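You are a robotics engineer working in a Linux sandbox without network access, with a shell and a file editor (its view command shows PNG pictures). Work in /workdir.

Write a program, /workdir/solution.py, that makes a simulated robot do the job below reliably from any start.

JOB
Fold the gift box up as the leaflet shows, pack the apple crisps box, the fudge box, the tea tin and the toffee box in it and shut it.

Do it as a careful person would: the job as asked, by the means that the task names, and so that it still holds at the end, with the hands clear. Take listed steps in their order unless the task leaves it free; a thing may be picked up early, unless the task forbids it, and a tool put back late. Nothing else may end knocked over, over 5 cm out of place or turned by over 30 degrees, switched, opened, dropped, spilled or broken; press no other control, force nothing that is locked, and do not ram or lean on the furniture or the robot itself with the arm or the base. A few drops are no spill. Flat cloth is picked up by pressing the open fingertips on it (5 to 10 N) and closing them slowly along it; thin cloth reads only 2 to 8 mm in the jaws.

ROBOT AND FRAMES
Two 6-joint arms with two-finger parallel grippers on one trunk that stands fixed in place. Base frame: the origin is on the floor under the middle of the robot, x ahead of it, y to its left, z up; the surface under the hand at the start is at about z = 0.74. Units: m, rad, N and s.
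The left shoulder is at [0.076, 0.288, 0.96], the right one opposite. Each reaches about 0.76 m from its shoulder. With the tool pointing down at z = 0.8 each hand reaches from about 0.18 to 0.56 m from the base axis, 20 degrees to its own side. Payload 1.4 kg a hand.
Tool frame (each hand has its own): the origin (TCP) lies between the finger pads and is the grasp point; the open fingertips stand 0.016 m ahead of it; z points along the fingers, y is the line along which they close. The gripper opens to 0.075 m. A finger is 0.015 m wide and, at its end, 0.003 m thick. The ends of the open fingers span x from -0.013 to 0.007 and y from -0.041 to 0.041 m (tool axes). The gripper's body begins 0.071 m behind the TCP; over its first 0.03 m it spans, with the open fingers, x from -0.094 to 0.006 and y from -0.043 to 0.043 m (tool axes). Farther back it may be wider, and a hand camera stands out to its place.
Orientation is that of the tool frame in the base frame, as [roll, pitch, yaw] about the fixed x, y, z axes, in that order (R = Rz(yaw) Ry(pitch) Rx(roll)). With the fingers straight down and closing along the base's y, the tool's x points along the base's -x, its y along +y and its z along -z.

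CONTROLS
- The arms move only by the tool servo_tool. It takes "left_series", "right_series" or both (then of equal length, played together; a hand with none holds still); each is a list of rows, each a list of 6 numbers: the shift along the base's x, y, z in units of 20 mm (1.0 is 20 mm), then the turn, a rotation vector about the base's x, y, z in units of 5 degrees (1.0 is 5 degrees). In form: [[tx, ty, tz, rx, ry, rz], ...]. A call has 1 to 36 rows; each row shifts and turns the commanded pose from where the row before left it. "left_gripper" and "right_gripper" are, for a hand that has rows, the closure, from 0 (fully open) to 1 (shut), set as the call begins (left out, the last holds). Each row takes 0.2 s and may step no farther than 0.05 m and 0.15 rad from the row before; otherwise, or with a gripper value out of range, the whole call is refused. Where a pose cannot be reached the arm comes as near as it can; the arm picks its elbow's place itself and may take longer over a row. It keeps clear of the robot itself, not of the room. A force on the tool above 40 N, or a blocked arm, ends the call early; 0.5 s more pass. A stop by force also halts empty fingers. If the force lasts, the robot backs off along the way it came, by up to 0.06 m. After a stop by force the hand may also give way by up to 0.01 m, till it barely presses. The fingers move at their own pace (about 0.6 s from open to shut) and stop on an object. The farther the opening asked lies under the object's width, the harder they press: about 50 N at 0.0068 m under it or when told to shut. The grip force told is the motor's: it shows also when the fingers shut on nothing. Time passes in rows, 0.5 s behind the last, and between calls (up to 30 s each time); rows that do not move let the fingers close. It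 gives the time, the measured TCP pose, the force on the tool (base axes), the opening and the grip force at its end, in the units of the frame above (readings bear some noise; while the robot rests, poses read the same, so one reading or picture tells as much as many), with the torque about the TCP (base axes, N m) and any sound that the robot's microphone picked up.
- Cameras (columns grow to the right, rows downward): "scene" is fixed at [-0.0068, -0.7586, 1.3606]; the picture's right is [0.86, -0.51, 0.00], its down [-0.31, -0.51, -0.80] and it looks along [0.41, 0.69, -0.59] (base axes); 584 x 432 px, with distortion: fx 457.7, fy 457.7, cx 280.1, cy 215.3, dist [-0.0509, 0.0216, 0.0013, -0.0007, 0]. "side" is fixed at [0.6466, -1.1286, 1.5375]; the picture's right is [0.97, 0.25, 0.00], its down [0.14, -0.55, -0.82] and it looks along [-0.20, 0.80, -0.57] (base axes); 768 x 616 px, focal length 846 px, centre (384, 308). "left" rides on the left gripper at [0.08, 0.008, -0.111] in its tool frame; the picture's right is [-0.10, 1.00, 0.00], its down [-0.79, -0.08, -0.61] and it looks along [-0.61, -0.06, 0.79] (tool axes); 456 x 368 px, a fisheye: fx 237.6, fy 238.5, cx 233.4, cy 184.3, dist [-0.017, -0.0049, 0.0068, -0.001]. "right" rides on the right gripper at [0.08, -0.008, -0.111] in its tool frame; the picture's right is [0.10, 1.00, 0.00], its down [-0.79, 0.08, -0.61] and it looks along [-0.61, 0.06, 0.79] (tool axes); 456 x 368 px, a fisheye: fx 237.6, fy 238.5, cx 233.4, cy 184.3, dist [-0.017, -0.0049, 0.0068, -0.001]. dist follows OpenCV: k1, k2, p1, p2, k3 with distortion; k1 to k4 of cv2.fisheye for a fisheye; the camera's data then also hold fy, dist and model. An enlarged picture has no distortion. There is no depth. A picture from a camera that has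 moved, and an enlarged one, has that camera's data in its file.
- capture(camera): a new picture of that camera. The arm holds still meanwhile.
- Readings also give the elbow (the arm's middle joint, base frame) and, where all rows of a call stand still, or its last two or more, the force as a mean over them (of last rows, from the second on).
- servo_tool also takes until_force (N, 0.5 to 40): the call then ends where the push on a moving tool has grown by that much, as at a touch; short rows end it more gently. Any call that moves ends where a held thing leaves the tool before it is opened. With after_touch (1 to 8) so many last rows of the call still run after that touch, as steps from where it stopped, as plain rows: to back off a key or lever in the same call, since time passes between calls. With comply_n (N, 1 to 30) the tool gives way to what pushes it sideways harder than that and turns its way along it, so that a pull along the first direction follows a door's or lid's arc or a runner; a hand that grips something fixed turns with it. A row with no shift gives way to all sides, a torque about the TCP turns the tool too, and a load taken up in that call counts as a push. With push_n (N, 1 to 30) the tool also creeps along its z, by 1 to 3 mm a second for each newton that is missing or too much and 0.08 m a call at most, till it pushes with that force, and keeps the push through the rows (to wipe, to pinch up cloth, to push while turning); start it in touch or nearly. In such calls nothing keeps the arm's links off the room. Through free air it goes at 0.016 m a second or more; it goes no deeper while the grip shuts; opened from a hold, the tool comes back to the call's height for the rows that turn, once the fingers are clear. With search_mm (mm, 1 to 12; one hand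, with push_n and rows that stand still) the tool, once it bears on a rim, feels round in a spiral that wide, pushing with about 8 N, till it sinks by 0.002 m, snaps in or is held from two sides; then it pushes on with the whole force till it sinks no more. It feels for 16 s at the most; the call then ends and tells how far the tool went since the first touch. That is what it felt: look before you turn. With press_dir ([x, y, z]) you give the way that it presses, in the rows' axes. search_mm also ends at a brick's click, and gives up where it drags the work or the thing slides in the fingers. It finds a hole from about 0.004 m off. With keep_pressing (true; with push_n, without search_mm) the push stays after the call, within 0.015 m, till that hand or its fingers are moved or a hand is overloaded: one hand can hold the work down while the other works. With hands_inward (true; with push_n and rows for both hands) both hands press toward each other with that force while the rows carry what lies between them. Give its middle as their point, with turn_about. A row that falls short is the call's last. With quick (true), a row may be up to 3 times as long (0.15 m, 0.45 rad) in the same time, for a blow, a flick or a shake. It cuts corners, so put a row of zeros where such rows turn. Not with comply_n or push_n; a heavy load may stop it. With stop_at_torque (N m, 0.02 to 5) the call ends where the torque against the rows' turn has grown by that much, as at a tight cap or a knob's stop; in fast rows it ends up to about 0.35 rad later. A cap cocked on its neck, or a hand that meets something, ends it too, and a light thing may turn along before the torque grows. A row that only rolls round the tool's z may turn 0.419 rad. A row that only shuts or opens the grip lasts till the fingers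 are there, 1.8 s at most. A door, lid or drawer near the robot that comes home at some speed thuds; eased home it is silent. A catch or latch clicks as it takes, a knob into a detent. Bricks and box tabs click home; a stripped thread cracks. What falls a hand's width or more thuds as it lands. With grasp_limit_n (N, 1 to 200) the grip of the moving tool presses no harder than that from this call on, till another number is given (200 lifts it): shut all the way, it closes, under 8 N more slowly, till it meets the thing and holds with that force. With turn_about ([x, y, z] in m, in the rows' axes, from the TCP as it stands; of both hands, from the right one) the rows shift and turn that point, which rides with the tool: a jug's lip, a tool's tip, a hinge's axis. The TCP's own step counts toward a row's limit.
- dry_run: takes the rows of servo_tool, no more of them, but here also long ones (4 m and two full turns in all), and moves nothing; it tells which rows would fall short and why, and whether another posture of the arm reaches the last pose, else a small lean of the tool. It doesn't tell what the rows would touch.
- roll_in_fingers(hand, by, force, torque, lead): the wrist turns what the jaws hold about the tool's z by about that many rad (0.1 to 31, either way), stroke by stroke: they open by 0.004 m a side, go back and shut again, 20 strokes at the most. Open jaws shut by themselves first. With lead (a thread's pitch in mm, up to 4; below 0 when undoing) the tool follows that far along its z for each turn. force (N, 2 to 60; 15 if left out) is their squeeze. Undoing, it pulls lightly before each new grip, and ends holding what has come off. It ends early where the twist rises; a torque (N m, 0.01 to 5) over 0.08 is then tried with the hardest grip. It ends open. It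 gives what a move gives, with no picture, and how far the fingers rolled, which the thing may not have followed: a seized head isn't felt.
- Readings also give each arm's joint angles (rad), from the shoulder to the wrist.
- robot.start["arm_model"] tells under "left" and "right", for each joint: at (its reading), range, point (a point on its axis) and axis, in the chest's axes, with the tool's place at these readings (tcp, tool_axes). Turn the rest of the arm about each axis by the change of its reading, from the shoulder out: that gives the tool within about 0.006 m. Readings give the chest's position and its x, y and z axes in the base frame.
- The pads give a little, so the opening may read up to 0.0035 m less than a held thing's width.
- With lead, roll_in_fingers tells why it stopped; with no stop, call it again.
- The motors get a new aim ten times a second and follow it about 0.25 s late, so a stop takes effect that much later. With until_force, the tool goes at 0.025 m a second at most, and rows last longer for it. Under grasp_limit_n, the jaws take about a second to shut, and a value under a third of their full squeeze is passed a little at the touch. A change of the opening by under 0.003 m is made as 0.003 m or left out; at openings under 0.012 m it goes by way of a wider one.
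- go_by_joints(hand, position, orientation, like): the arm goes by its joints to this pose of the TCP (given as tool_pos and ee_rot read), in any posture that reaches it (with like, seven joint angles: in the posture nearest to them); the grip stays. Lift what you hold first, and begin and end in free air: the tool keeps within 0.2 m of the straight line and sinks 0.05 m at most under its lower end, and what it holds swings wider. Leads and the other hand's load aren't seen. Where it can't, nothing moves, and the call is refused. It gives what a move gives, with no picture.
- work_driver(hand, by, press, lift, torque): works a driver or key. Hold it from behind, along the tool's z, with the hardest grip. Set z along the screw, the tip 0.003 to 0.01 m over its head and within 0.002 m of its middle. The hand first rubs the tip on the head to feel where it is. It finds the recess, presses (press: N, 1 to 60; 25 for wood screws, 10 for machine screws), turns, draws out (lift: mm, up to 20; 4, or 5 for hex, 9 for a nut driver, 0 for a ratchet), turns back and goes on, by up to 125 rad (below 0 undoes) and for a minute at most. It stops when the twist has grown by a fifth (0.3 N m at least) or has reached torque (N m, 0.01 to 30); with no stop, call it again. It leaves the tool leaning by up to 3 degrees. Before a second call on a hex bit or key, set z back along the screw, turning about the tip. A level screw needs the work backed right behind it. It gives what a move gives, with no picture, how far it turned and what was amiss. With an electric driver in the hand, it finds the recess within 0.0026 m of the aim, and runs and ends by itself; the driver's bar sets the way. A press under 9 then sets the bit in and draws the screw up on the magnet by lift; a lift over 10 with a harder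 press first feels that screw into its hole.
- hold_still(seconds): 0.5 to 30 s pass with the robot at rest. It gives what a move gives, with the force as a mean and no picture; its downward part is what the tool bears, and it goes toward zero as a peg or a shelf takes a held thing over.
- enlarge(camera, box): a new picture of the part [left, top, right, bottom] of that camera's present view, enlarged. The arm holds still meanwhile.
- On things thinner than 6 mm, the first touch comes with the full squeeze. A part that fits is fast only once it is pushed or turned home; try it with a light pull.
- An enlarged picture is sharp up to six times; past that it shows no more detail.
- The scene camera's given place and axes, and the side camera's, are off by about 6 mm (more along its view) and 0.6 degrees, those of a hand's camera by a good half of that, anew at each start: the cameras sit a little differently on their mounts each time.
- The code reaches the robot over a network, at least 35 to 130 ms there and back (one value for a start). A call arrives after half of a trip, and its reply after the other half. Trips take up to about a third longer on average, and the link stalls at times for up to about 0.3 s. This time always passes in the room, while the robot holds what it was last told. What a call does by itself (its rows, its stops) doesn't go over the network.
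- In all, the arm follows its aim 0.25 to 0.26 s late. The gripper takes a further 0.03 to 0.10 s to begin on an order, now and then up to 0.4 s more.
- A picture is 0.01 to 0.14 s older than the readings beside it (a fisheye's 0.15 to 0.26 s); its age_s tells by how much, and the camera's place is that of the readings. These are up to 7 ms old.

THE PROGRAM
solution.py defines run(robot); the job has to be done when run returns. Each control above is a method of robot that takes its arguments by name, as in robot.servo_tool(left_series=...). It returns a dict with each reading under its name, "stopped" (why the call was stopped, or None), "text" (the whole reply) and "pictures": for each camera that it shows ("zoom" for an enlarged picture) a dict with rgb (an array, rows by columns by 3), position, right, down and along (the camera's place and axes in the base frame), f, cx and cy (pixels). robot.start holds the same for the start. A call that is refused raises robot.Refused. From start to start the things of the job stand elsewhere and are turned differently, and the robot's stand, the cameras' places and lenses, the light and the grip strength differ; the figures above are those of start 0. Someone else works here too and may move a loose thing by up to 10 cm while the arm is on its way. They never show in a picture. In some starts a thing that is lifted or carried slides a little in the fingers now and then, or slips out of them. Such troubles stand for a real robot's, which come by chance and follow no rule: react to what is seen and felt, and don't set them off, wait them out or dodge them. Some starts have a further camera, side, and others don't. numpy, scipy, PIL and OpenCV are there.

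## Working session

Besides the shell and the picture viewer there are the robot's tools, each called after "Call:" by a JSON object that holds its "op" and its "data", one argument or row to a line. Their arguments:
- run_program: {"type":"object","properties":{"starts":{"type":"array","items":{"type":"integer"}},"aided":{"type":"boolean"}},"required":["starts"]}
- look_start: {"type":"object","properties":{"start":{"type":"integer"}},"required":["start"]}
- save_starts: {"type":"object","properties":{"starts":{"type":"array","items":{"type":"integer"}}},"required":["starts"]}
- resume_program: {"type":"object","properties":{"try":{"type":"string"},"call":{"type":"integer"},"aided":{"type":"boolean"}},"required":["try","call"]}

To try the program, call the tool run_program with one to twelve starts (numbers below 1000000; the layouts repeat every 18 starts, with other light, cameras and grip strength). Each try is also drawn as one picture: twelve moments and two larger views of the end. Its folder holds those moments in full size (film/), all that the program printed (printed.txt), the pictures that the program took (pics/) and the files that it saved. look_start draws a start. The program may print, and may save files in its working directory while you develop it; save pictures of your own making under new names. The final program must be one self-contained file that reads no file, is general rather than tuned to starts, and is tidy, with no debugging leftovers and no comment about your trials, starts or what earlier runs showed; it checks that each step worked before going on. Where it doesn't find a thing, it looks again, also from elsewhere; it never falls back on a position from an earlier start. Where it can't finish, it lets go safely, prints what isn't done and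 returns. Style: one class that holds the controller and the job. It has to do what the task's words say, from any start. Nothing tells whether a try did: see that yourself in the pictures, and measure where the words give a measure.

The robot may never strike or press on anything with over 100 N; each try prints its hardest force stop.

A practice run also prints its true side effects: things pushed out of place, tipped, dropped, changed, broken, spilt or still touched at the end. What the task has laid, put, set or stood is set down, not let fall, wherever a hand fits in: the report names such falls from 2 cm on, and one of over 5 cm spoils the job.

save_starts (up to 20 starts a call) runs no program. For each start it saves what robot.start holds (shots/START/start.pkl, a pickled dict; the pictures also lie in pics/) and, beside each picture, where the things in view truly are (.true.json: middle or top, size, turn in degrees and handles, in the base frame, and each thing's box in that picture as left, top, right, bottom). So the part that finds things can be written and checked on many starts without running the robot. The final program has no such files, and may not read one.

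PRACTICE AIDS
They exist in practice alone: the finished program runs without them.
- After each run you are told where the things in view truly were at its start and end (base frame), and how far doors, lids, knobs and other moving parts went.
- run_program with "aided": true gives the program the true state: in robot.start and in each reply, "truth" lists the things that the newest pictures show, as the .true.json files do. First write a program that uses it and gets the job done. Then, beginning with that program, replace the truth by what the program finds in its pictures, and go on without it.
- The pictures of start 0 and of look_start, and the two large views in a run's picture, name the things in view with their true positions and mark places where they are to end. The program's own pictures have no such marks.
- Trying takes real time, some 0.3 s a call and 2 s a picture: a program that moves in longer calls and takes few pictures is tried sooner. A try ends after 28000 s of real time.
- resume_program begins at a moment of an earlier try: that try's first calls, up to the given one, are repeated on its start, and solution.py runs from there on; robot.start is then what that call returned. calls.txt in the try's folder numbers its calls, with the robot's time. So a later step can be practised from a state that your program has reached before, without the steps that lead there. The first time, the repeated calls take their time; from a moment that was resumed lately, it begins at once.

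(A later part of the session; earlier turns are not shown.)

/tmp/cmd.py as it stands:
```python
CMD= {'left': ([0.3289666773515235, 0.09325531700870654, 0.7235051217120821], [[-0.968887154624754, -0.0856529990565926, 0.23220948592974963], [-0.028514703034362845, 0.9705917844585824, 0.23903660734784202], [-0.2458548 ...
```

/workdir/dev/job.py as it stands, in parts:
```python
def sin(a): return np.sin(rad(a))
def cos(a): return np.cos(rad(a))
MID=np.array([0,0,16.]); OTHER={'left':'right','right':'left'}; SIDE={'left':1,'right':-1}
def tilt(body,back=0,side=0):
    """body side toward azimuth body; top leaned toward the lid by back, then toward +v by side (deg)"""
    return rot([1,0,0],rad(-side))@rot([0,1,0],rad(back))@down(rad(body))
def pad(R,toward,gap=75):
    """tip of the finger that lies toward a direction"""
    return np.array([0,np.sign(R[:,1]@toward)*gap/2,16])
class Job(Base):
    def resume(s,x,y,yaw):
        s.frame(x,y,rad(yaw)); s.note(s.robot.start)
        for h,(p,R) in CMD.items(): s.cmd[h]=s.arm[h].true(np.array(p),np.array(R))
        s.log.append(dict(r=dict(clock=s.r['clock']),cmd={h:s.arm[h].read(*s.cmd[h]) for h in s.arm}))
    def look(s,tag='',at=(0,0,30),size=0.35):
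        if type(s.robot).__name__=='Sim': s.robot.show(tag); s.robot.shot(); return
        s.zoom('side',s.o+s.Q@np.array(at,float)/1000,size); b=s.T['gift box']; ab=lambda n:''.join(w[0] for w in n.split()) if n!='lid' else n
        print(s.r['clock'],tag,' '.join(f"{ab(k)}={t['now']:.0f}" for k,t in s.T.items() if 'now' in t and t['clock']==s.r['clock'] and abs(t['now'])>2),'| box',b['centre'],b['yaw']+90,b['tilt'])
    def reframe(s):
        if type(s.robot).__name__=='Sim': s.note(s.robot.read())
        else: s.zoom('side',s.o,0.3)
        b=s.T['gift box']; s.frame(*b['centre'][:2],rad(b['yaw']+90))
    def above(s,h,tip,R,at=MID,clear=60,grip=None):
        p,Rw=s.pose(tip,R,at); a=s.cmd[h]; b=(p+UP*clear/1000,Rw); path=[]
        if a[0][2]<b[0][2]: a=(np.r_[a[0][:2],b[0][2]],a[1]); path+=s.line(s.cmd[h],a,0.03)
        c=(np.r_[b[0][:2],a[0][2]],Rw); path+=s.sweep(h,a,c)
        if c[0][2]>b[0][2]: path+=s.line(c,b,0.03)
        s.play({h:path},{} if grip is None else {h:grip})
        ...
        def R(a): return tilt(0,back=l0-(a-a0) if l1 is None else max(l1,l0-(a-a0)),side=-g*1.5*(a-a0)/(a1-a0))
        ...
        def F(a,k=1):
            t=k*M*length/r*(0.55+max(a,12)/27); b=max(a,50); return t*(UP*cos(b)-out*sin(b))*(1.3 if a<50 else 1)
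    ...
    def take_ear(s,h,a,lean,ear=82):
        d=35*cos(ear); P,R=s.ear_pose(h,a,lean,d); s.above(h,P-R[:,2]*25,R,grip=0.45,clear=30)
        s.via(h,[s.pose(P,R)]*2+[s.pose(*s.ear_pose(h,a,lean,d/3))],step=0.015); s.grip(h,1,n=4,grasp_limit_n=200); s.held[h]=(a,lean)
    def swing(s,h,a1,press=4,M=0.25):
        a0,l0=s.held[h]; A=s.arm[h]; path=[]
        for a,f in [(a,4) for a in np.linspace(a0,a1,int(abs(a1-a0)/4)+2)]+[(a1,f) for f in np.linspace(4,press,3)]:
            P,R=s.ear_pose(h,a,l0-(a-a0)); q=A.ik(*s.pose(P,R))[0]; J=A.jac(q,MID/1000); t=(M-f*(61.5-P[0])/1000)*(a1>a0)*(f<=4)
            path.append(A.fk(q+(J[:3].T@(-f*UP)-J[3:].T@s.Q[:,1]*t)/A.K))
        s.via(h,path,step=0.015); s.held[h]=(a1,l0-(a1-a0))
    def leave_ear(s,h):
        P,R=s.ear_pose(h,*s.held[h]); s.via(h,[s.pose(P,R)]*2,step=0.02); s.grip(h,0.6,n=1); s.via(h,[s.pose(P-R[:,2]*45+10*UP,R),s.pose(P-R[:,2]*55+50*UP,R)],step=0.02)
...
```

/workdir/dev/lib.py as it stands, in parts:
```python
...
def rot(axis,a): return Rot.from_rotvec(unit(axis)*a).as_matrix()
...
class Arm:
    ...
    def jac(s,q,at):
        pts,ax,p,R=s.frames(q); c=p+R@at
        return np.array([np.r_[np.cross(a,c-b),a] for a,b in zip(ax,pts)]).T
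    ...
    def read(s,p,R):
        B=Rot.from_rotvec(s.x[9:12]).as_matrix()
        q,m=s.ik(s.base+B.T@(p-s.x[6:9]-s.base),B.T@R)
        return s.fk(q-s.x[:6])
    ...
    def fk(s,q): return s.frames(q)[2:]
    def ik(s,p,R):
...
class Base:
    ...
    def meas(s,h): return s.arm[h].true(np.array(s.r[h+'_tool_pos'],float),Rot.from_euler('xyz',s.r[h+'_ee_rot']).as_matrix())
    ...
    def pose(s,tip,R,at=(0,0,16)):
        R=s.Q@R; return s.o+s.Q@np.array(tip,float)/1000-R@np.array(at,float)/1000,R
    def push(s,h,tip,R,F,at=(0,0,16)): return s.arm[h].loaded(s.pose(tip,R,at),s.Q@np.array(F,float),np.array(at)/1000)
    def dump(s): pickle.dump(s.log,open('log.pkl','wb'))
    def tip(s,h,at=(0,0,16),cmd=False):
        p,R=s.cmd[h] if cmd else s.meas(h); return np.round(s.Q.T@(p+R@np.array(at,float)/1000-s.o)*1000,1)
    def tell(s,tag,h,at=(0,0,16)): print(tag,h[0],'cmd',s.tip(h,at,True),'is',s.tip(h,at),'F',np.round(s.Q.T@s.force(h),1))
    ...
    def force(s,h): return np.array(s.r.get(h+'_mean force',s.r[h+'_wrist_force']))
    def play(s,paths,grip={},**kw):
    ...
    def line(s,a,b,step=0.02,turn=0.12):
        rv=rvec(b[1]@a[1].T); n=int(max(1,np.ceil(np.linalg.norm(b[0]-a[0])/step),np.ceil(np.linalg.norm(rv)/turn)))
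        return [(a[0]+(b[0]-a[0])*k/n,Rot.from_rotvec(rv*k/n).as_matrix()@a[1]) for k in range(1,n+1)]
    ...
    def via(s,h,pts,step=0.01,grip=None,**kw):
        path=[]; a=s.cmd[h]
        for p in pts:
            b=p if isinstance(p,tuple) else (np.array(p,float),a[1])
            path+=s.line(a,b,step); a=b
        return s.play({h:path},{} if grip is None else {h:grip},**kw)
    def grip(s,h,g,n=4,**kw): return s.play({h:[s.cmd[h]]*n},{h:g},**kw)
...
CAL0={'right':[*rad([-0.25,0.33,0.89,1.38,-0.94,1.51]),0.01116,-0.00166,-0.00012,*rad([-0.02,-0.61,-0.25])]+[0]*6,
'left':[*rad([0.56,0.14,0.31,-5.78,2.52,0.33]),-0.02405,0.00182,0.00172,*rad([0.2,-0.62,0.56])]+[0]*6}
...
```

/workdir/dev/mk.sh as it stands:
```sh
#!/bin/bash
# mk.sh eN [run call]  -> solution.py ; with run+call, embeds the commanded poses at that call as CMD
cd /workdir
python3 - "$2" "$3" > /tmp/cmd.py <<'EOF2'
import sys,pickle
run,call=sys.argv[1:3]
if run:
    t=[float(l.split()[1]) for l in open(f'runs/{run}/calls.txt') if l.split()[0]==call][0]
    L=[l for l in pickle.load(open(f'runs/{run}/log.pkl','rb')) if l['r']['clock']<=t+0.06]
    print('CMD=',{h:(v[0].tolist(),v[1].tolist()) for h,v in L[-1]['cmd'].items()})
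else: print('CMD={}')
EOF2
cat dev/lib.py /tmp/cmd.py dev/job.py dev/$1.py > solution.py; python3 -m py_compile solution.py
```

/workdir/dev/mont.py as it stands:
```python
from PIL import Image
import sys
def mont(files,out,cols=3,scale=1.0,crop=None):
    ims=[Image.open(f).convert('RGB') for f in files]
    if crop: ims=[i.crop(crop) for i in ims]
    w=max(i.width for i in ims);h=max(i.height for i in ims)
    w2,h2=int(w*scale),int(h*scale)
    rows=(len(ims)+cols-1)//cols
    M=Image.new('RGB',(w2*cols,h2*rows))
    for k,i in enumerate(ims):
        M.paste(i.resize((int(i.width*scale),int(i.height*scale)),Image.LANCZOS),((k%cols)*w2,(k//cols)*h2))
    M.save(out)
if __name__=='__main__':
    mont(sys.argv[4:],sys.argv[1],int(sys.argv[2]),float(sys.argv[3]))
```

View /workdir/pics/m.png

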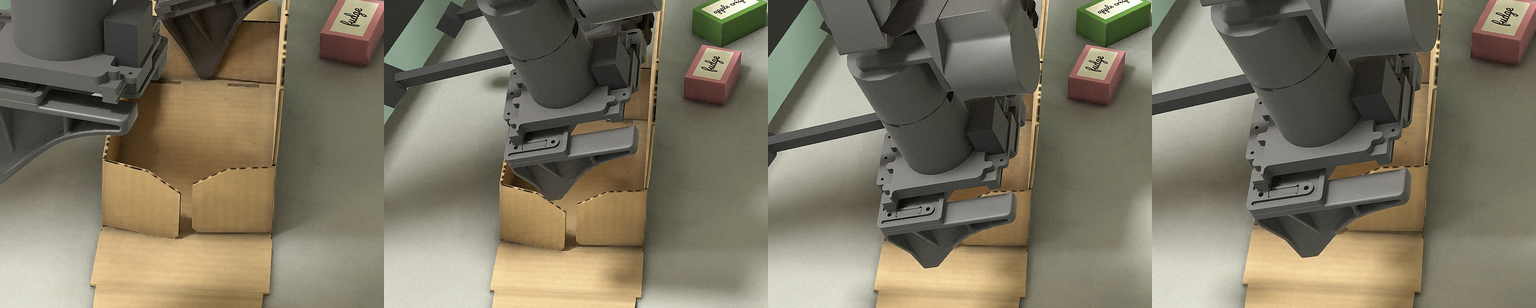

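```bash
cd /workdir
cat >> dev/job.py <<'E'
    def bear(s,h,pose,F,M=(0,0,0),at=MID):
        A=s.arm[h]; q=A.ik(*pose)[0]; return A.fk(q+A.jac(q,np.array(at)/1000).T@np.r_[s.Q@np.array(F,float),s.Q@np.array(M,float)]/A.K)
    def turned(s,pose,point,axis,a):
        c=s.o+s.Q@np.array(point,float)/1000; T=rot(s.Q@np.array(axis,float),rad(a)); return c+T@(pose[0]-c),T@pose[1]
    def roll(s,h,U=-5,back=-20,M=0.135,r=46,look=True):
        g=SIDE[h]; o=OTHER[h]; R=lambda l:tilt(0,back=back,side=l*g); V=lambda p:np.array([0,p[0]*g,p[1]]); e=lambda a:np.array([cos(a),sin(a)])
        def W(p,l,gap,F): return s.push(h,V(p)+[U,0,0],R(l),V(F),pad(R(0),[0,-g,0],gap))
        A=lambda a,r=64+r:np.array([103,1.5])+r*e(a)+3*e(a-90); L=lambda t:s.look(t,(0,90*g,40),0.25)
        H=s.meas(o); T=lambda a:s.bear(o,s.turned(H,[0,-105*g,0],[g,0,0],a),[0,0,-10],[g*a*0.02,0,0])
        s.above(h,V([262,12])+[U,0,0],R(35),grip=1,clear=70); s.play({o:[T(a) for a in(0,2,4,6,7,7)],h:s.line(s.cmd[h],W([262,12],35,0,(0,0)))}); L('tipped')
        s.via(h,[W([218,12],35,0,(0,0))],step=0.012); L('under')
        s.play({o:[T(a) for a in(6,5,4,3,2,1,0)],h:[W(A(a,116),35,0,(0,0.5)) for a in np.linspace(8,20,7)]}); L('level')
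        s.via(h,[W(A(a,64+r+max(0,40-a)*.3),35,0,1.3*e(a+90)) for a in range(24,75,5)],step=0.015); s.tell('74',h); L('roll')
        B=lambda f:np.array([103-f/180*7,65])+r*e(90+f)+2.5*e(f)
        s.via(h,[W(A(74),35,52,1.3*e(164))]*2+[W(A(a),35,52,1.3*e(a+90)) for a in(80,85,90)]+[W(B(f),35,52,M*1000/r*e(180+f)) for f in range(10,91,10)]+[W(B(90),35,52,M*1000/r*e(270))]*2,grip=1-52/75,step=0.015); s.tell('f90',h,pad(R(0),[0,-g,0],52)); L('roll')
        for f,l,F in((105,30,(-1.2,-3)),(120,24,(-1.5,-3)),(135,17,(-1.8,-3)),(150,10,(-1.8,-3)),(165,4,(-1.2,-3)),(178,0,(-0.5,-3))):
            p=B(f); gap=(104.5-p[0])/cos(l)
            s.via(h,[W(p,l,gap,F)]*2,grip=1-gap/75,step=0.015,grasp_limit_n=200) or s.via(h,[W(p,l,gap,F)]*2); look and L('f%d'%f); print('    ',s.r[h+'_opening'],round(gap),s.tip(h),np.round(s.Q.T@s.force(h),1))
        s.grip(h,1); L('shut'); print(s.r[h+'_opening'])
        s.via(h,[s.pose(s.tip(h),R(0))]*2); s.grip(h,0.6); L('open')
E
cat > dev/e30.py <<'E'
def run(robot,cal=CAL0):
    s=Job(robot,cal); s.resume(.379,-.047,10); s.roll('right'); s.dump()
E
bash dev/mk.sh e30 036_start0 220
```

```text
(no output)
```

Call:
{"op": "resume_program", "data": {
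  "try": "036_start0",
  "call": 220,
  "aided": true
}}

```text
start 0: the program ran to its end; ended at 390 s after 29 calls; force stops 0; side effects: gift box left front ear is still touched; gift box left back ear is still touched; gift box right front ear is still touched; picture: runs/038_start0/film.png
truly, at the start (base frame, m): gift box middle [0.342, -0.112, 0.741], turned -74.0 degrees; apple crisps box middle [0.467, 0.264, 0.755], turned 56.0 degrees; gift box inside top [0.346, -0.111, 0.743], turned -74.0 degrees; fudge box middle [0.469, 0.147, 0.753], turned 85.0 degrees; tea tin middle [0.338, -0.477, 0.756], turned -158.0 degrees; toffee box middle [0.572, -0.274, 0.752], turned 176.0 degrees; gift box left wall top middle [0.296, 0.052, 0.741], turned to 0.0 degrees (shut 90.0, open 0.0); gift box left inner wall middle [0.287, 0.085, 0.741], turned to 0.0 degrees (shut 90.0, open 0.0); gift box left outer wall middle [0.306, 0.018, 0.741], turned to 0.0 degrees (shut 90.0, open 0.0); gift box left back ear middle [0.396, 0.036, 0.741], turned to 0.0 degrees (shut 90.0, open 0.0); gift box left front ear middle [0.219, -0.014, 0.741], turned to -0.0 degrees (shut 90.0, open 0.0); gift box right front ear middle [0.287, -0.259, 0.741], turned to -0.0 degrees (shut 90.0, open 0.0); gift box right outer wall middle [0.378, -0.242, 0.741], turned to 0.0 degrees (shut 90.0, open 0.0); gift box left lid wing middle [0.489, 0.049, 0.741], turned to 0.0 degrees (shut 90.0, open 0.0); gift box right wall top middle [0.387, -0.275, 0.741], turned to 0.0 degrees (shut 90.0, open 0.0); gift box back wall middle [0.431, -0.087, 0.741], turned to -0.0 degrees (shut 90.0, open 0.0)
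truly, at the end (base frame, m): gift box middle [0.377, -0.046, 0.742], turned -81.0 degrees; apple crisps box middle [0.467, 0.264, 0.755], turned 56.0 degrees; gift box inside top [0.381, -0.045, 0.743], turned -81.0 degrees; fudge box middle [0.469, 0.147, 0.753], turned 85.0 degrees; tea tin middle [0.338, -0.477, 0.756], turned -158.0 degrees; toffee box middle [0.572, -0.274, 0.752], turned 176.0 degrees; gift box left front ear middle [0.328, 0.048, 0.771], turned to 88.1 degrees (shut 90.0, open 0.0); gift box right front ear middle [0.356, -0.169, 0.771], turned to 48.3 degrees (shut 90.0, open 0.0); gift box left outer wall middle [0.356, 0.087, 0.742], turned to 0.7 degrees (shut 90.0, open 0.0); gift box left back ear middle [0.396, 0.059, 0.772], turned to 88.4 degrees (shut 90.0, open 0.0); gift box right back ear middle [0.428, -0.141, 0.772], turned to 86.0 degrees (shut 90.0, open 0.0); gift box right outer wall middle [0.399, -0.179, 0.742], turned to 0.0 degrees (shut 90.0, open 0.0); gift box left wall top middle [0.35, 0.122, 0.742], turned to 0.0 degrees (shut 90.0, open 0.0); gift box right wall top middle [0.404, -0.213, 0.743], turned to 26.0 degrees (shut 90.0, open 0.0); gift box left inner wall middle [0.345, 0.156, 0.743], turned to 0.0 degrees (shut 90.0, open 0.0); gift box right inner wall middle [0.409, -0.244, 0.758], turned to -0.9 degrees (shut 90.0, open 0.0)
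truly, parts that move: gift box left wall top turns from 90 (shut) to 0 (open) degrees: 0 at the start, 0 to 0 on the way, 0 at the end; gift box left inner wall turns from 90 (shut) to 0 (open) degrees: 0 at the start, 0 to 0 on the way, 0 at the end; gift box left outer wall turns from 90 (shut) to 0 (open) degrees: 0 at the start, 0 to 6.2 on the way, 0.7 at the end; gift box left back ear turns from 90 (shut) to 0 (open) degrees: 0 at the start, 0 to 88.6 on the way, 88.4 at the end; gift box left front ear turns from 90 (shut) to 0 (open) degrees: -0 at the start, -0 to 88.3 on the way, 88.1 at the end; gift box right front ear turns from 90 (shut) to 0 (open) degrees: -0 at the start, -0 to 81 on the way, 48.3 at the end; gift box right outer wall turns from 90 (shut) to 0 (open) degrees: 0 at the start, -1.7 to 9.9 on the way, 0 at the end; gift box left lid wing turns from 90 (shut) to 0 (open) degrees: 0 at the start, -2.2 to 0 on the way, -1.5 at the end
368.1 tipped lfe=84 low=6 lbe=84 fw=92 bw=89 | box [0.379, -0.046, 0.753] 10.0 6
369.6 under lfe=84 low=6 lbe=84 fw=92 bw=89 | box [0.378, -0.046, 0.753] 10.0 6
371.7 level lfe=88 lbe=88 fw=91 bw=88 riw=11 rwt=12 row=10 | box [0.378, -0.046, 0.744] 10.0 1
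74 r cmd [  -6.1 -130.7  109.2] is [  -6.8 -131.7  108.8] F [ 1.2 -1.3 -0.6]
374.6 roll lfe=88 lbe=89 fw=91 rbe=86 rfe=79 | box [0.378, -0.046, 0.743] 10.0 1
f90 r cmd [-12.  -58.7  56.5] is [ -2.2 -56.1  69.3] F [ 0.7 -0.8  5.6]
378.7 roll lfe=88 lbe=88 rbe=86 rwt=26 rfe=74 | box [0.378, -0.046, 0.741] 9.0 0
379.8 f105 lfe=88 lbe=88 fw=91 rbe=87 rfe=74 | box [0.378, -0.046, 0.741] 9.0 0
     0.058 59 [ -2.3 -74.1  54.1] [-0.2 -2.6 10.2]
380.9 f120 lfe=88 lbe=88 fw=91 rbe=96 rfe=81 | box [0.378, -0.046, 0.741] 9.0 0
     0.0516 52 [ -1.9 -69.2  48.2] [-1.1 -0.4  9.4]
381.9 f135 lfe=88 lbe=88 fw=91 rbe=87 rwt=26 rfe=61 | box [0.378, -0.046, 0.742] 9.0 0
     0.0424 43 [ -4.2 -79.2  32.1] [ 0.3 -0.5  2.8]
383.0 f150 lfe=88 lbe=88 fw=91 rbe=86 rwt=26 rfe=52 | box [0.377, -0.046, 0.742] 9.0 0
     0.0332 33 [ -9.9 -83.7  20.6] [ 0.4 -0.4  1.1]
384.1 f165 lfe=88 lbe=88 fw=91 rbe=87 rwt=26 rfe=54 | box [0.377, -0.046, 0.742] 9.0 0
     0.0224 22 [-10.4 -89.5  16.9] [ 0.  -0.3  0.5]
385.2 f178 lfe=88 lbe=88 rbe=86 rwt=26 rfe=54 | box [0.377, -0.046, 0.742] 9.0 0
     0.0124 13 [-10.3 -97.   14.3] [ 0.4 -0.5  0.7]
387.1 shut lfe=88 lbe=88 rbe=91 rwt=26 rfe=61 | box [0.377, -0.046, 0.741] 9.0 0
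0.0008
389.7 open lfe=88 lbe=88 rbe=86 rwt=26 rfe=48 | box [0.377, -0.046, 0.742] 9.0 0
```

```bash
cd /workdir && python3 dev/mont.py pics/m.png 4 0.5 $(ls $(ls -d runs/* | tail -1)/pics/*_zoom.png | tail -12)
```

```text
(no output)
```

View /workdir/pics/m.png

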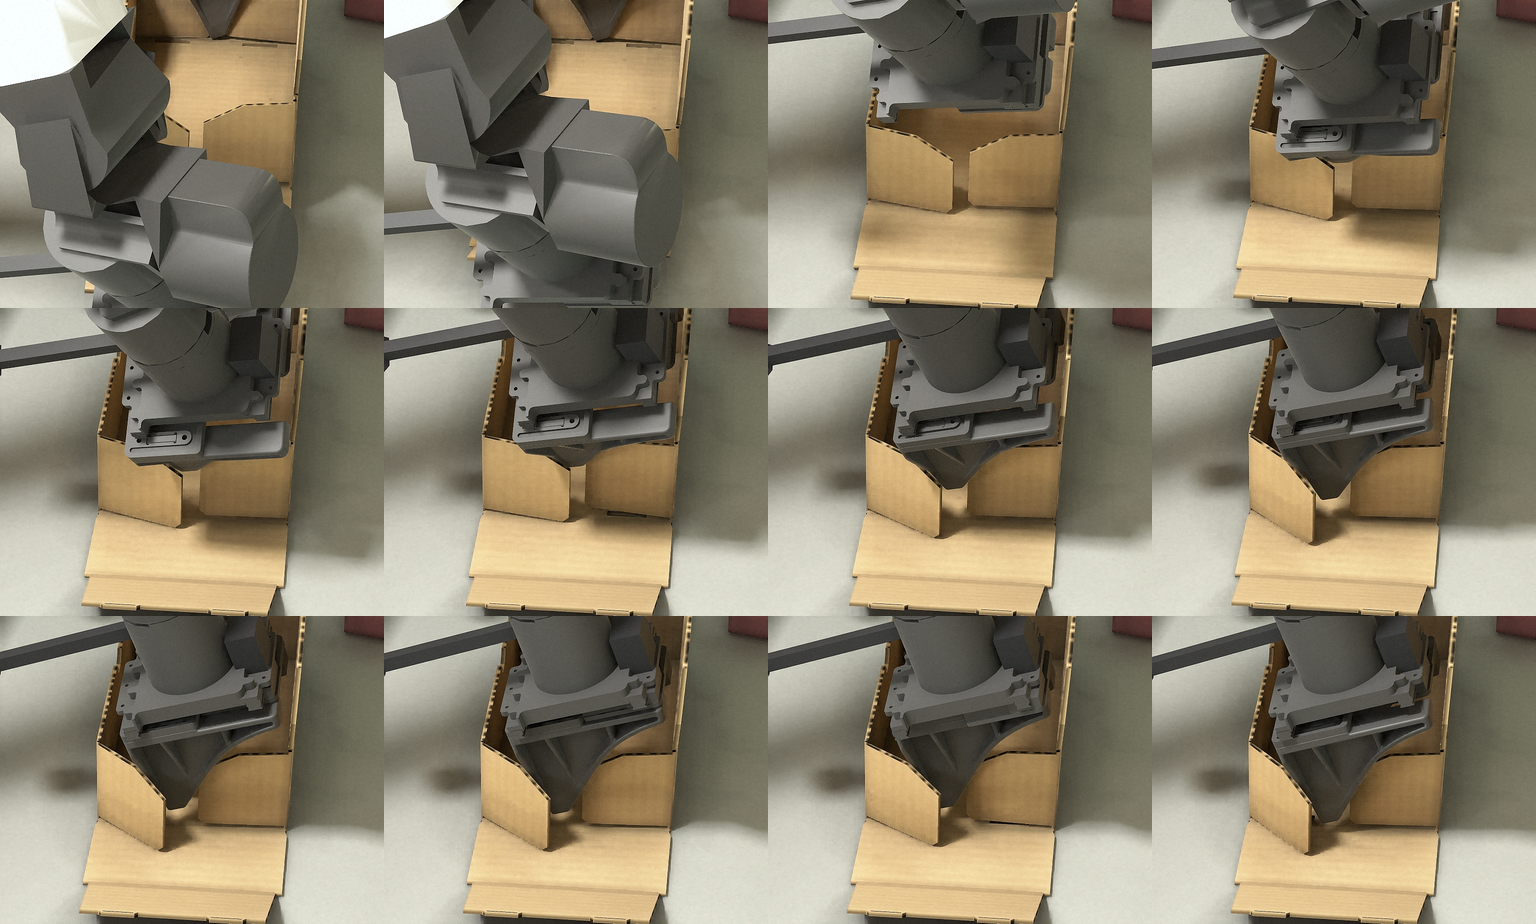

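```bash
cd /workdir && python3 - <<'E'
s=open('dev/job.py').read()
i=s.rindex('    def roll(')
t=s[i:]
a=t.index("        s.above(h,V([262,12])"); b=t.index("        B=lambda f")
t=t[:a]+'''        s.above(h,V([256,14])+[U,0,0],R(55),grip=1,clear=70); s.play({o:[T(a) for a in(0,2,4,6,7,7)],h:s.line(s.cmd[h],W([256,14],55,0,(0,0)))})
        s.via(h,[W([217,14],55,0,(0,0))],step=0.012); L('under'); E=lambda a:A(a,130.5)-20*e(max(a,45))
        s.play({o:[T(a) for a in(6,5,4,3,2,1,0)],h:[W(E(a),55,0,e(a+90)*(a-12)/7) for a in np.linspace(13,20,7)]}); L('level')
        s.via(h,[W(E(a),np.interp(a,[48,74],[55,35]),0,1.3*e(a+90)) for a in range(24,75,5)],step=0.015); s.tell('74',h); L('roll')
        if s.T[h+' outer wall']['now']<50: return
'''+t[b:]
open('dev/job.py','w').write(s[:i]+t)
E
bash dev/mk.sh e30 036_start0 220
```

```text
(no output)
```

Call:
{"op": "resume_program", "data": {
  "try": "036_start0",
  "call": 220,
  "aided": true
}}

```text
start 0: the program ran to its end; ended at 375 s after 9 calls; force stops 0; side effects: gift box left front ear is still touched; gift box left back ear is still touched; picture: runs/039_start0/film.png
truly, at the start (base frame, m): gift box middle [0.342, -0.112, 0.741], turned -74.0 degrees; apple crisps box middle [0.467, 0.264, 0.755], turned 56.0 degrees; gift box inside top [0.346, -0.111, 0.743], turned -74.0 degrees; fudge box middle [0.469, 0.147, 0.753], turned 85.0 degrees; tea tin middle [0.338, -0.477, 0.756], turned -158.0 degrees; toffee box middle [0.572, -0.274, 0.752], turned 176.0 degrees; gift box left wall top middle [0.296, 0.052, 0.741], turned to 0.0 degrees (shut 90.0, open 0.0); gift box left inner wall middle [0.287, 0.085, 0.741], turned to 0.0 degrees (shut 90.0, open 0.0); gift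 box left outer wall middle [0.306, 0.018, 0.741], turned to 0.0 degrees (shut 90.0, open 0.0); gift box left back ear middle [0.396, 0.036, 0.741], turned to 0.0 degrees (shut 90.0, open 0.0); gift box left front ear middle [0.219, -0.014, 0.741], turned to -0.0 degrees (shut 90.0, open 0.0); gift box right front ear middle [0.287, -0.259, 0.741], turned to -0.0 degrees (shut 90.0, open 0.0); gift box right outer wall middle [0.378, -0.242, 0.741], turned to 0.0 degrees (shut 90.0, open 0.0); gift box left lid wing middle [0.489, 0.049, 0.741], turned to 0.0 degrees (shut 90.0, open 0.0); gift box right wall top middle [0.387, -0.275, 0.741], turned to 0.0 degrees (shut 90.0, open 0.0); gift box back wall middle [0.431, -0.087, 0.741], turned to -0.0 degrees (shut 90.0, open 0.0)
truly, at the end (base frame, m): gift box middle [0.378, -0.046, 0.743], turned -80.0 degrees; apple crisps box middle [0.467, 0.264, 0.755], turned 56.0 degrees; gift box inside top [0.382, -0.046, 0.744], turned -80.0 degrees; fudge box middle [0.469, 0.147, 0.753], turned 85.0 degrees; tea tin middle [0.338, -0.477, 0.756], turned -158.0 degrees; toffee box middle [0.572, -0.274, 0.752], turned 176.0 degrees; gift box left front ear middle [0.328, 0.047, 0.771], turned to 88.4 degrees (shut 90.0, open 0.0); gift box left outer wall middle [0.356, 0.087, 0.742], turned to 0.8 degrees (shut 90.0, open 0.0); gift box left back ear middle [0.396, 0.059, 0.773], turned to 88.8 degrees (shut 90.0, open 0.0); gift box left wall top middle [0.35, 0.121, 0.742], turned to 0.0 degrees (shut 90.0, open 0.0); gift box right lid wing middle [0.463, -0.148, 0.868], turned to 0.0 degrees (shut 90.0, open 0.0); gift box right front ear middle [0.362, -0.156, 0.774], turned to 79.0 degrees (shut 90.0, open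 0.0); gift box left inner wall middle [0.344, 0.155, 0.742], turned to 0.0 degrees (shut 90.0, open 0.0); gift box right back ear middle [0.429, -0.141, 0.775], turned to 86.0 degrees (shut 90.0, open 0.0); gift box front wall middle [0.318, -0.056, 0.774], turned to 90.5 degrees (shut 90.0, open 0.0); gift box right outer wall middle [0.4, -0.18, 0.743], turned to -2.1 degrees (shut 90.0, open 0.0)
truly, parts that move: gift box left wall top turns from 90 (shut) to 0 (open) degrees: 0 at the start, 0 to 0 on the way, 0 at the end; gift box left inner wall turns from 90 (shut) to 0 (open) degrees: 0 at the start, 0 to 0 on the way, 0 at the end; gift box left outer wall turns from 90 (shut) to 0 (open) degrees: 0 at the start, 0 to 6.3 on the way, 0.8 at the end; gift box left back ear turns from 90 (shut) to 0 (open) degrees: 0 at the start, 0 to 88.8 on the way, 88.8 at the end; gift box left front ear turns from 90 (shut) to 0 (open) degrees: -0 at the start, -0 to 88.4 on the way, 88.4 at the end; gift box right front ear turns from 90 (shut) to 0 (open) degrees: -0 at the start, -0 to 79 on the way, 79 at the end; gift box right outer wall turns from 90 (shut) to 0 (open) degrees: 0 at the start, -2.1 to 8.9 on the way, -2.1 at the end; gift box left lid wing turns from 90 (shut) to 0 (open) degrees: 0 at the start, -2.2 to 0 on the way, -1.5 at the end
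370.0 under lfe=84 low=6 lbe=84 fw=92 bw=89 | box [0.379, -0.046, 0.753] 10.0 6
372.1 level lfe=88 lbe=88 fw=91 bw=88 riw=8 rwt=9 row=9 | box [0.378, -0.046, 0.744] 10.0 1
74 r cmd [  -6.1 -130.8  109.7] is [  -6.7 -131.7  109.3] F [-1.4  0.  -1.3]
375.0 roll lfe=88 lbe=89 fw=90 rbe=86 row=-2 rfe=79 | box [0.378, -0.046, 0.743] 10.0 1
```

```bash
cd /workdir && python3 dev/mont.py pics/m.png 3 0.6 $(ls $(ls -d runs/* | tail -1)/pics/*_zoom.png | tail -3); ls runs/039_start0/film; tail -12 runs/039_start0/calls.txt
```

```text
00_364s.png
01_364s.png
02_364s.png
03_364s.png
04_364s.png
05_364s.png
06_375s.png
07_375s.png
08_375s.png
09_375s.png
10_375s.png
11_375s.png
218 363.5 s go_by_joints
219 363.6 s enlarge
220 363.7 s enlarge
221 366.7 s servo_tool
222 368.6 s servo_tool
223 370.0 s servo_tool
224 370.0 s capture
225 370.1 s enlarge
226 372.1 s servo_tool
227 372.2 s enlarge
228 375.0 s servo_tool
229 375.1 s enlarge
```

View /workdir/pics/m.png

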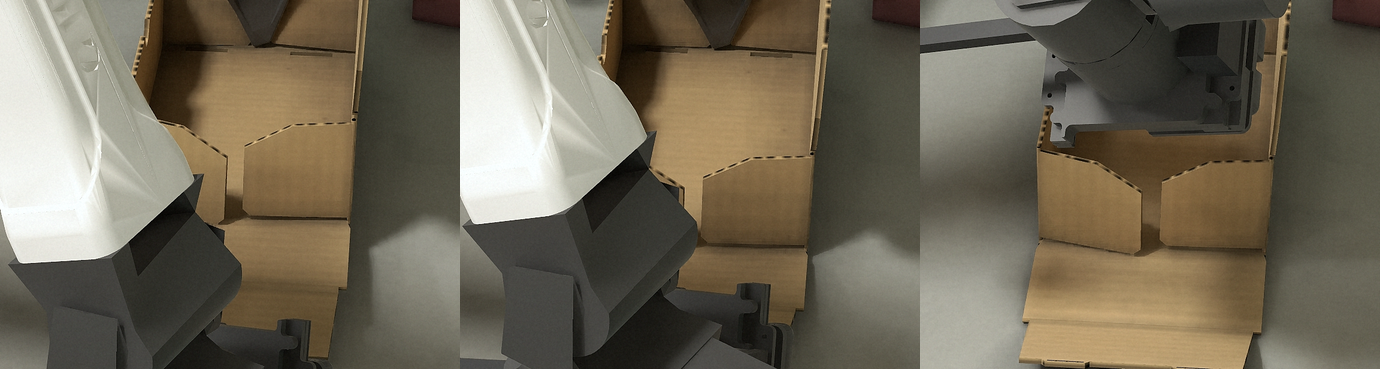

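```bash
cd /workdir
cat >> dev/job.py <<'E'
    def wall_pose(s,h,p,l,gap=0,F=(0,0),U=-5,back=-20):
        g=SIDE[h]; R=tilt(0,back=back,side=l*g); return s.push(h,[U,p[0]*g,p[1]],R,[0,F[0]*g,F[1]],pad(tilt(0),[0,-g,0],gap))
    def raise_side(s,h):
        g=SIDE[h]; o=OTHER[h]; W=lambda *a:s.wall_pose(h,*a); H=s.meas(o); T=lambda a:s.bear(o,s.turned(H,[0,-105*g,0],[g,0,0],a),[0,0,-10],[g*a*0.02,0,0])
        E=lambda a:np.array([103,1.5])+130.5*ev(a)+3*ev(a-90)-20*ev(max(a,45)); lean=lambda a:np.interp(a,[48,74],[55,35])
        s.above(h,[-5,256*g,14],tilt(0,-20,55*g),grip=1,clear=70); s.play({o:[T(a) for a in(0,2,4,6,7,7)],h:s.line(s.cmd[h],W([256,14],55))})
        s.via(h,[W([217,14],55)],step=0.012); s.look('under')
        s.play({o:[T(a) for a in(6,5,4,3,2,1,0)],h:[W(E(a),55,0,ev(a+90)*(a-12)/7) for a in np.linspace(13,20,7)]}); s.look('level')
        s.via(h,[W(E(a),lean(a),0,1.4*ev(a+90)) for a in(*range(24,95,5),94)],step=0.015); s.tell('94',h); s.look('raised')
        s.via(h,[W(E(a),35) for a in(80,65,50)]+[W(E(40)+[40,0],35),W(E(40)+[50,50],35)],step=0.025); s.look('free')
    def clamp(s,h,lean=-32):
        g=SIDE[h]; R=tilt(0,back=lean); P=lambda z,d=0:np.array([9,g*(100+d),z])
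        s.above(h,P(30,7)-R[:,2]*45,R,grip=0.5,clear=25); s.via(h,[s.pose(P(30,7),R)]*2+[s.pose(P(30,3),R)],step=0.015)
        s.grip(h,1,n=4,grasp_limit_n=10); s.look('light')
        s.via(h,[s.push(h,P(26),R,[0,0,-f]) for f in(3,6,9,11,11)],step=0.012); s.tell('slid',h); s.look('slid')
        s.grip(h,1,n=3,grasp_limit_n=200); s.via(h,[s.push(h,P(s.tip(h)[2]),R,[0,0,-12])]*2); s.look('tight')
    def roll(s,h,M=0.135,r=46,look=True):
        g=SIDE[h]; W=lambda *a:s.wall_pose(h,*a); A=lambda a,r=64+r:np.array([103,1.5])+r*ev(a)+3*ev(a-90); B=lambda f:np.array([103-f/180*7,65])+r*ev(90+f)+2.5*ev(f); L=lambda t:s.look(t,(0,90*g,40),0.25)
        s.above(h,[-5,250*g,40],tilt(0,-20,45*g),grip=1,clear=70)
        s.via(h,[W([250,40],45),W(A(22),45)]+[W(A(a),np.interp(a,[48,74],[45,35]),0,1.3*ev(a+90)*min(1,(a-22)/25)) for a in range(29,75,5)],step=0.015); s.tell('74',h); L('roll')
        s.via(h,[W(A(74),35,52,1.3*ev(164))]*2+[W(A(a),35,52,1.3*ev(a+90)) for a in(80,85,90)]+[W(B(f),35,52,M*1000/r*ev(180+f)) for f in(*range(10,91,10),90,90)],grip=1-52/75,step=0.015); s.tell('f90',h,pad(tilt(0),[0,-g,0],52)); L('roll')
        for f,l,F in((105,30,(-1.2,-3)),(120,24,(-1.5,-3)),(135,17,(-1.8,-3)),(150,10,(-1.8,-3)),(165,4,(-1.2,-3)),(178,0,(-0.5,-3))):
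            p=B(f); gap=(104.5-p[0])/cos(l)
            s.via(h,[W(p,l,gap,F)]*2,grip=1-gap/75,step=0.015,grasp_limit_n=200) or s.via(h,[W(p,l,gap,F)]*2); look and L('f%d'%f); print('    ',s.r[h+'_opening'],round(gap),s.tip(h),np.round(s.Q.T@s.force(h),1))
        s.grip(h,1); L('shut'); print(s.r[h+'_opening'])
def ev(a): return np.array([cos(a),sin(a)])
E
cat > dev/e31.py <<'E'
def run(robot,cal=CAL0):
    s=Job(robot,cal); s.resume(.379,-.045,9); s.held={'right':(86,-40)}
    s.raise_side('left'); s.reframe(); s.dump(); s.take_ear('left',84,-33); s.swing('left',84,10); s.leave_ear('right'); s.look('swapped'); s.reframe(); s.dump()
    s.raise_side('right'); s.reframe(); s.dump(); s.swing('left',92,8); s.look('92'); s.clamp('right'); s.leave_ear('left'); s.reframe(); s.dump()
    s.roll('left'); s.dump(); s.via('left',[s.pose(s.tip('left'),tilt(0,-20))]*2); s.grip('left',0.6); s.look('open'); s.dump()
E
bash dev/mk.sh e31 034_start0 198
```

```text
(no output)
```

Call:
{"op": "resume_program", "data": {
  "try": "034_start0",
  "call": 198,
  "aided": true
}}

```text
start 0: the program ran to its end; ended at 422 s after 69 calls; force stops 0; side effects: gift box right back ear is still touched; picture: runs/040_start0/film.png
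truly, at the start (base frame, m): gift box middle [0.342, -0.112, 0.741], turned -74.0 degrees; apple crisps box middle [0.467, 0.264, 0.755], turned 56.0 degrees; gift box inside top [0.346, -0.111, 0.743], turned -74.0 degrees; fudge box middle [0.469, 0.147, 0.753], turned 85.0 degrees; tea tin middle [0.338, -0.477, 0.756], turned -158.0 degrees; toffee box middle [0.572, -0.274, 0.752], turned 176.0 degrees; gift box left wall top middle [0.296, 0.052, 0.741], turned to 0.0 degrees (shut 90.0, open 0.0); gift box left inner wall middle [0.287, 0.085, 0.741], turned to 0.0 degrees (shut 90.0, open 0.0); gift box left outer wall middle [0.306, 0.018, 0.741], turned to 0.0 degrees (shut 90.0, open 0.0); gift box left back ear middle [0.396, 0.036, 0.741], turned to 0.0 degrees (shut 90.0, open 0.0); gift box left front ear middle [0.219, -0.014, 0.741], turned to -0.0 degrees (shut 90.0, open 0.0); gift box right front ear middle [0.287, -0.259, 0.741], turned to -0.0 degrees (shut 90.0, open 0.0); gift box right outer wall middle [0.378, -0.242, 0.741], turned to 0.0 degrees (shut 90.0, open 0.0); gift box left lid wing middle [0.489, 0.049, 0.741], turned to 0.0 degrees (shut 90.0, open 0.0); gift box right wall top middle [0.387, -0.275, 0.741], turned to 0.0 degrees (shut 90.0, open 0.0); gift box back wall middle [0.431, -0.087, 0.741], turned to -0.0 degrees (shut 90.0, open 0.0)
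truly, at the end (base frame, m): gift box middle [0.34, -0.019, 0.742], turned -85.0 degrees; apple crisps box middle [0.467, 0.264, 0.755], turned 56.0 degrees; gift box inside top [0.344, -0.019, 0.743], turned -85.0 degrees; fudge box middle [0.469, 0.147, 0.753], turned 85.0 degrees; tea tin middle [0.338, -0.477, 0.756], turned -158.0 degrees; toffee box middle [0.572, -0.274, 0.752], turned 176.0 degrees; gift box left wall top middle [0.331, 0.075, 0.801], turned to 149.2 degrees (shut 90.0, open 0.0); gift box left outer wall middle [0.33, 0.08, 0.773], turned to 96.1 degrees (shut 90.0, open 0.0); gift box left inner wall middle [0.332, 0.057, 0.772], turned to -8.0 degrees (shut 90.0, open 0.0); gift box right back ear middle [0.407, -0.116, 0.782], turned to 84.8 degrees (shut 90.0, open 0.0); gift box right outer wall middle [0.353, -0.154, 0.742], turned to 0.7 degrees (shut 90.0, open 0.0); gift box right front ear middle [0.3, -0.129, 0.78], turned to 78.5 degrees (shut 90.0, open 0.0); gift box left front ear middle [0.262, 0.046, 0.771], turned to 170.5 degrees (shut 90.0, open 0.0); gift box right wall top middle [0.356, -0.189, 0.742], turned to 0.7 degrees (shut 90.0, open 0.0); gift box left back ear middle [0.408, 0.06, 0.769], turned to 167.8 degrees (shut 90.0, open 0.0); gift box right inner wall middle [0.359, -0.223, 0.743], turned to 0.0 degrees (shut 90.0, open 0.0)
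truly, parts that move: gift box left wall top turns from 90 (shut) to 0 (open) degrees: 0 at the start, 0 to 165.1 on the way, 149.2 at the end; gift box left inner wall turns from 90 (shut) to 0 (open) degrees: 0 at the start, -40.8 to 14 on the way, -8 at the end; gift box left outer wall turns from 90 (shut) to 0 (open) degrees: 0 at the start, 0 to 116.8 on the way, 96.1 at the end; gift box left back ear turns from 90 (shut) to 0 (open) degrees: 0 at the start, 0 to 171 on the way, 167.8 at the end; gift box left front ear turns from 90 (shut) to 0 (open) degrees: -0 at the start, -0 to 172 on the way, 170.5 at the end; gift box right front ear turns from 90 (shut) to 0 (open) degrees: -0 at the start, -0 to 78.7 on the way, 78.5 at the end; gift box right outer wall turns from 90 (shut) to 0 (open) degrees: 0 at the start, 0 to 7.3 on the way, 0.7 at the end; gift box left lid wing turns from 90 (shut) to 0 (open) degrees: 0 at the start, 0 to 0 on the way, 0 at the end
aised rbe=90 rfe=79 liw=6 lwt=7 low=88 lfe=89 | box [0.379, -0.046, 0.745] 10.0 2
353.5 free rbe=90 rfe=79 bw=85 fw=76 | box [0.379, -0.046, 0.744] 10.0 1
365.4 swapped rbe=86 rfe=79 bw=87 low=41 lfe=71 lbe=90 | box [0.379, -0.045, 0.741] 9.0 0
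371.9 under rfe=79 bw=44 low=30 lfe=70 lbe=84 | box [0.374, -0.035, 0.741] 15.0 0
374.0 level bw=44 fw=76 low=31 lfe=70 lbe=93 | box [0.362, -0.029, 0.741] 10.0 0
94 r cmd [ -6.8 -93.1 113.8] is [ -6.3 -94.2 112.6] F [1.1 0.1 0.5]
377.9 raised rbe=86 rfe=79 bw=44 fw=76 low=31 lfe=70 lbe=93 | box [0.362, -0.029, 0.741] 9.0 0
381.0 free bw=44 fw=76 low=31 lfe=70 lbe=93 | box [0.362, -0.029, 0.741] 9.0 0
tamed left 381.0 10
383.4 92 bw=42 fw=76 low=31 lfe=70 lbe=95 | box [0.335, -0.014, 0.742] 6.0 0
390.7 light rbe=86 rfe=79 low=31 lfe=70 lbe=93 | box [0.337, -0.019, 0.742] 6.0 0
slid r cmd [ -39.1 -115.7   -4.4] is [  9.2 -93.6  28.9] F [-2.9 -0.2 15.6]
392.9 slid rbe=85 rfe=79 low=31 lfe=70 lbe=93 | box [0.337, -0.019, 0.742] 6.0 0
395.2 tight rbe=85 rfe=79 low=31 lfe=70 lbe=93 | box [0.337, -0.019, 0.742] 6.0 0
tamed left 402.2 9
74 l cmd [ -3.8 131.  110.9] is [ -4.5 133.3 108.7] F [-3.   2.7 -1.1]
406.4 roll rbe=84 rfe=79 bw=49 lwt=2 low=74 lfe=84 lbe=87 | box [0.34, -0.017, 0.742] 5.0 0
f90 l cmd [-13.1  63.8  53.5] is [-3.5 53.8 73.3] F [-2.8  3.3  7.9]
410.5 roll rbe=85 rfe=79 liw=14 lwt=53 low=101 lfe=139 lbe=123 | box [0.338, -0.018, 0.741] 6.0 0
411.6 f105 rbe=85 rfe=79 liw=13 lwt=54 low=106 lfe=149 lbe=130 | box [0.338, -0.019, 0.742] 6.0 0
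     0.0584 59 [-2.9 71.7 53.2] [-1.5  3.3  7. ]
412.7 f120 rbe=85 rfe=79 liw=12 lwt=67 low=110 lfe=149 lbe=142 | box [0.339, -0.02, 0.741] 6.0 0
     0.0516 52 [-1.5 69.1 46.6] [-1.7  1.4  6.3]
413.7 f135 rbe=85 rfe=78 liw=10 lwt=86 low=112 lfe=155 lbe=151 | box [0.339, -0.02, 0.741] 6.0 0
     0.0432 43 [ 0.  70.5 40.5] [-1.9  1.8  5.2]
414.8 f150 rbe=85 rfe=78 liw=7 lwt=105 low=117 lfe=165 lbe=165 | box [0.339, -0.02, 0.741] 6.0 0
     0.0336 33 [ 0.7 71.4 36.7] [-1.5  1.8  6.4]
415.9 f165 rbe=85 rfe=78 liw=-8 lwt=127 low=112 lfe=171 lbe=170 | box [0.339, -0.02, 0.741] 6.0 0
     0.0252 22 [ 0.9 75.5 40.3] [-3.   3.4 14.2]
417.0 f178 rbe=85 rfe=78 liw=-41 lwt=164 low=109 lfe=172 lbe=171 | box [0.339, -0.02, 0.741] 6.0 0
     0.0176 13 [ 1.3 81.1 42.4] [-4.3  3.4 14.5]
418.4 shut rbe=85 rfe=78 liw=-37 lwt=165 low=106 lfe=172 lbe=170 | box [0.339, -0.02, 0.741] 6.0 0
0.0148
421.7 open rbe=85 rfe=78 liw=-8 lwt=149 low=96 lfe=170 lbe=168 | box [0.34, -0.019, 0.742] 5.0 0
```

```bash
cd /workdir && head -8 runs/040_start0/printed.txt | cut -c1-200; python3 dev/mont.py pics/m.png 4 0.5 $(ls runs/040_start0/pics/*_zoom.png | tail -25 | head -8); sed -n 199,235p runs/040_start0/calls.txt | tr '\n' ';'
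```

```text
tamed left 341.1 11
344.3 under rbe=89 rfe=79 row=7 bw=85 | box [0.381, -0.046, 0.755] 9.0 7
346.5 level rbe=90 rfe=79 bw=85 liw=6 lwt=6 low=12 | box [0.38, -0.046, 0.745] 9.0 2
94 l cmd [ -4.5  92.4 116.5] is [ -6.9  97.1 112.7] F [-1.6  3.2  0.1]
350.4 raised rbe=90 rfe=79 liw=6 lwt=7 low=88 lfe=89 | box [0.379, -0.046, 0.745] 10.0 2
353.5 free rbe=90 rfe=79 bw=85 fw=76 | box [0.379, -0.046, 0.744] 10.0 1
365.4 swapped rbe=86 rfe=79 bw=87 low=41 lfe=71 lbe=90 | box [0.379, -0.045, 0.741] 9.0 0
371.9 under rfe=79 bw=44 low=30 lfe=70 lbe=84 | box [0.374, -0.035, 0.741] 15.0 0
199 341.1 s servo_tool;200 342.9 s servo_tool;201 344.3 s servo_tool;202 344.4 s capture;203 344.5 s enlarge;204 346.5 s servo_tool;205 346.6 s enlarge;206 350.4 s servo_tool;207 350.5 s enlarge;208 353.5 s servo_tool;209 353.6 s enlarge;210 353.7 s enlarge;211 355.7 s servo_tool;212 357.5 s servo_tool;213 359.2 s servo_tool;214 361.0 s servo_tool;215 362.6 s servo_tool;216 363.6 s servo_tool;217 365.4 s servo_tool;218 365.5 s enlarge;219 365.6 s enlarge;220 368.8 s servo_tool;221 370.6 s servo_tool;222 371.9 s servo_tool;223 372.0 s enlarge;224 374.0 s servo_tool;225 374.1 s enlarge;226 377.9 s servo_tool;227 378.0 s enlarge;228 381.0 s servo_tool;229 381.1 s enlarge;230 381.2 s enlarge;231 383.4 s servo_tool;232 383.5 s enlarge;233 385.5 s servo_tool;234 387.5 s servo_tool;235 390.7 s servo_tool;
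```

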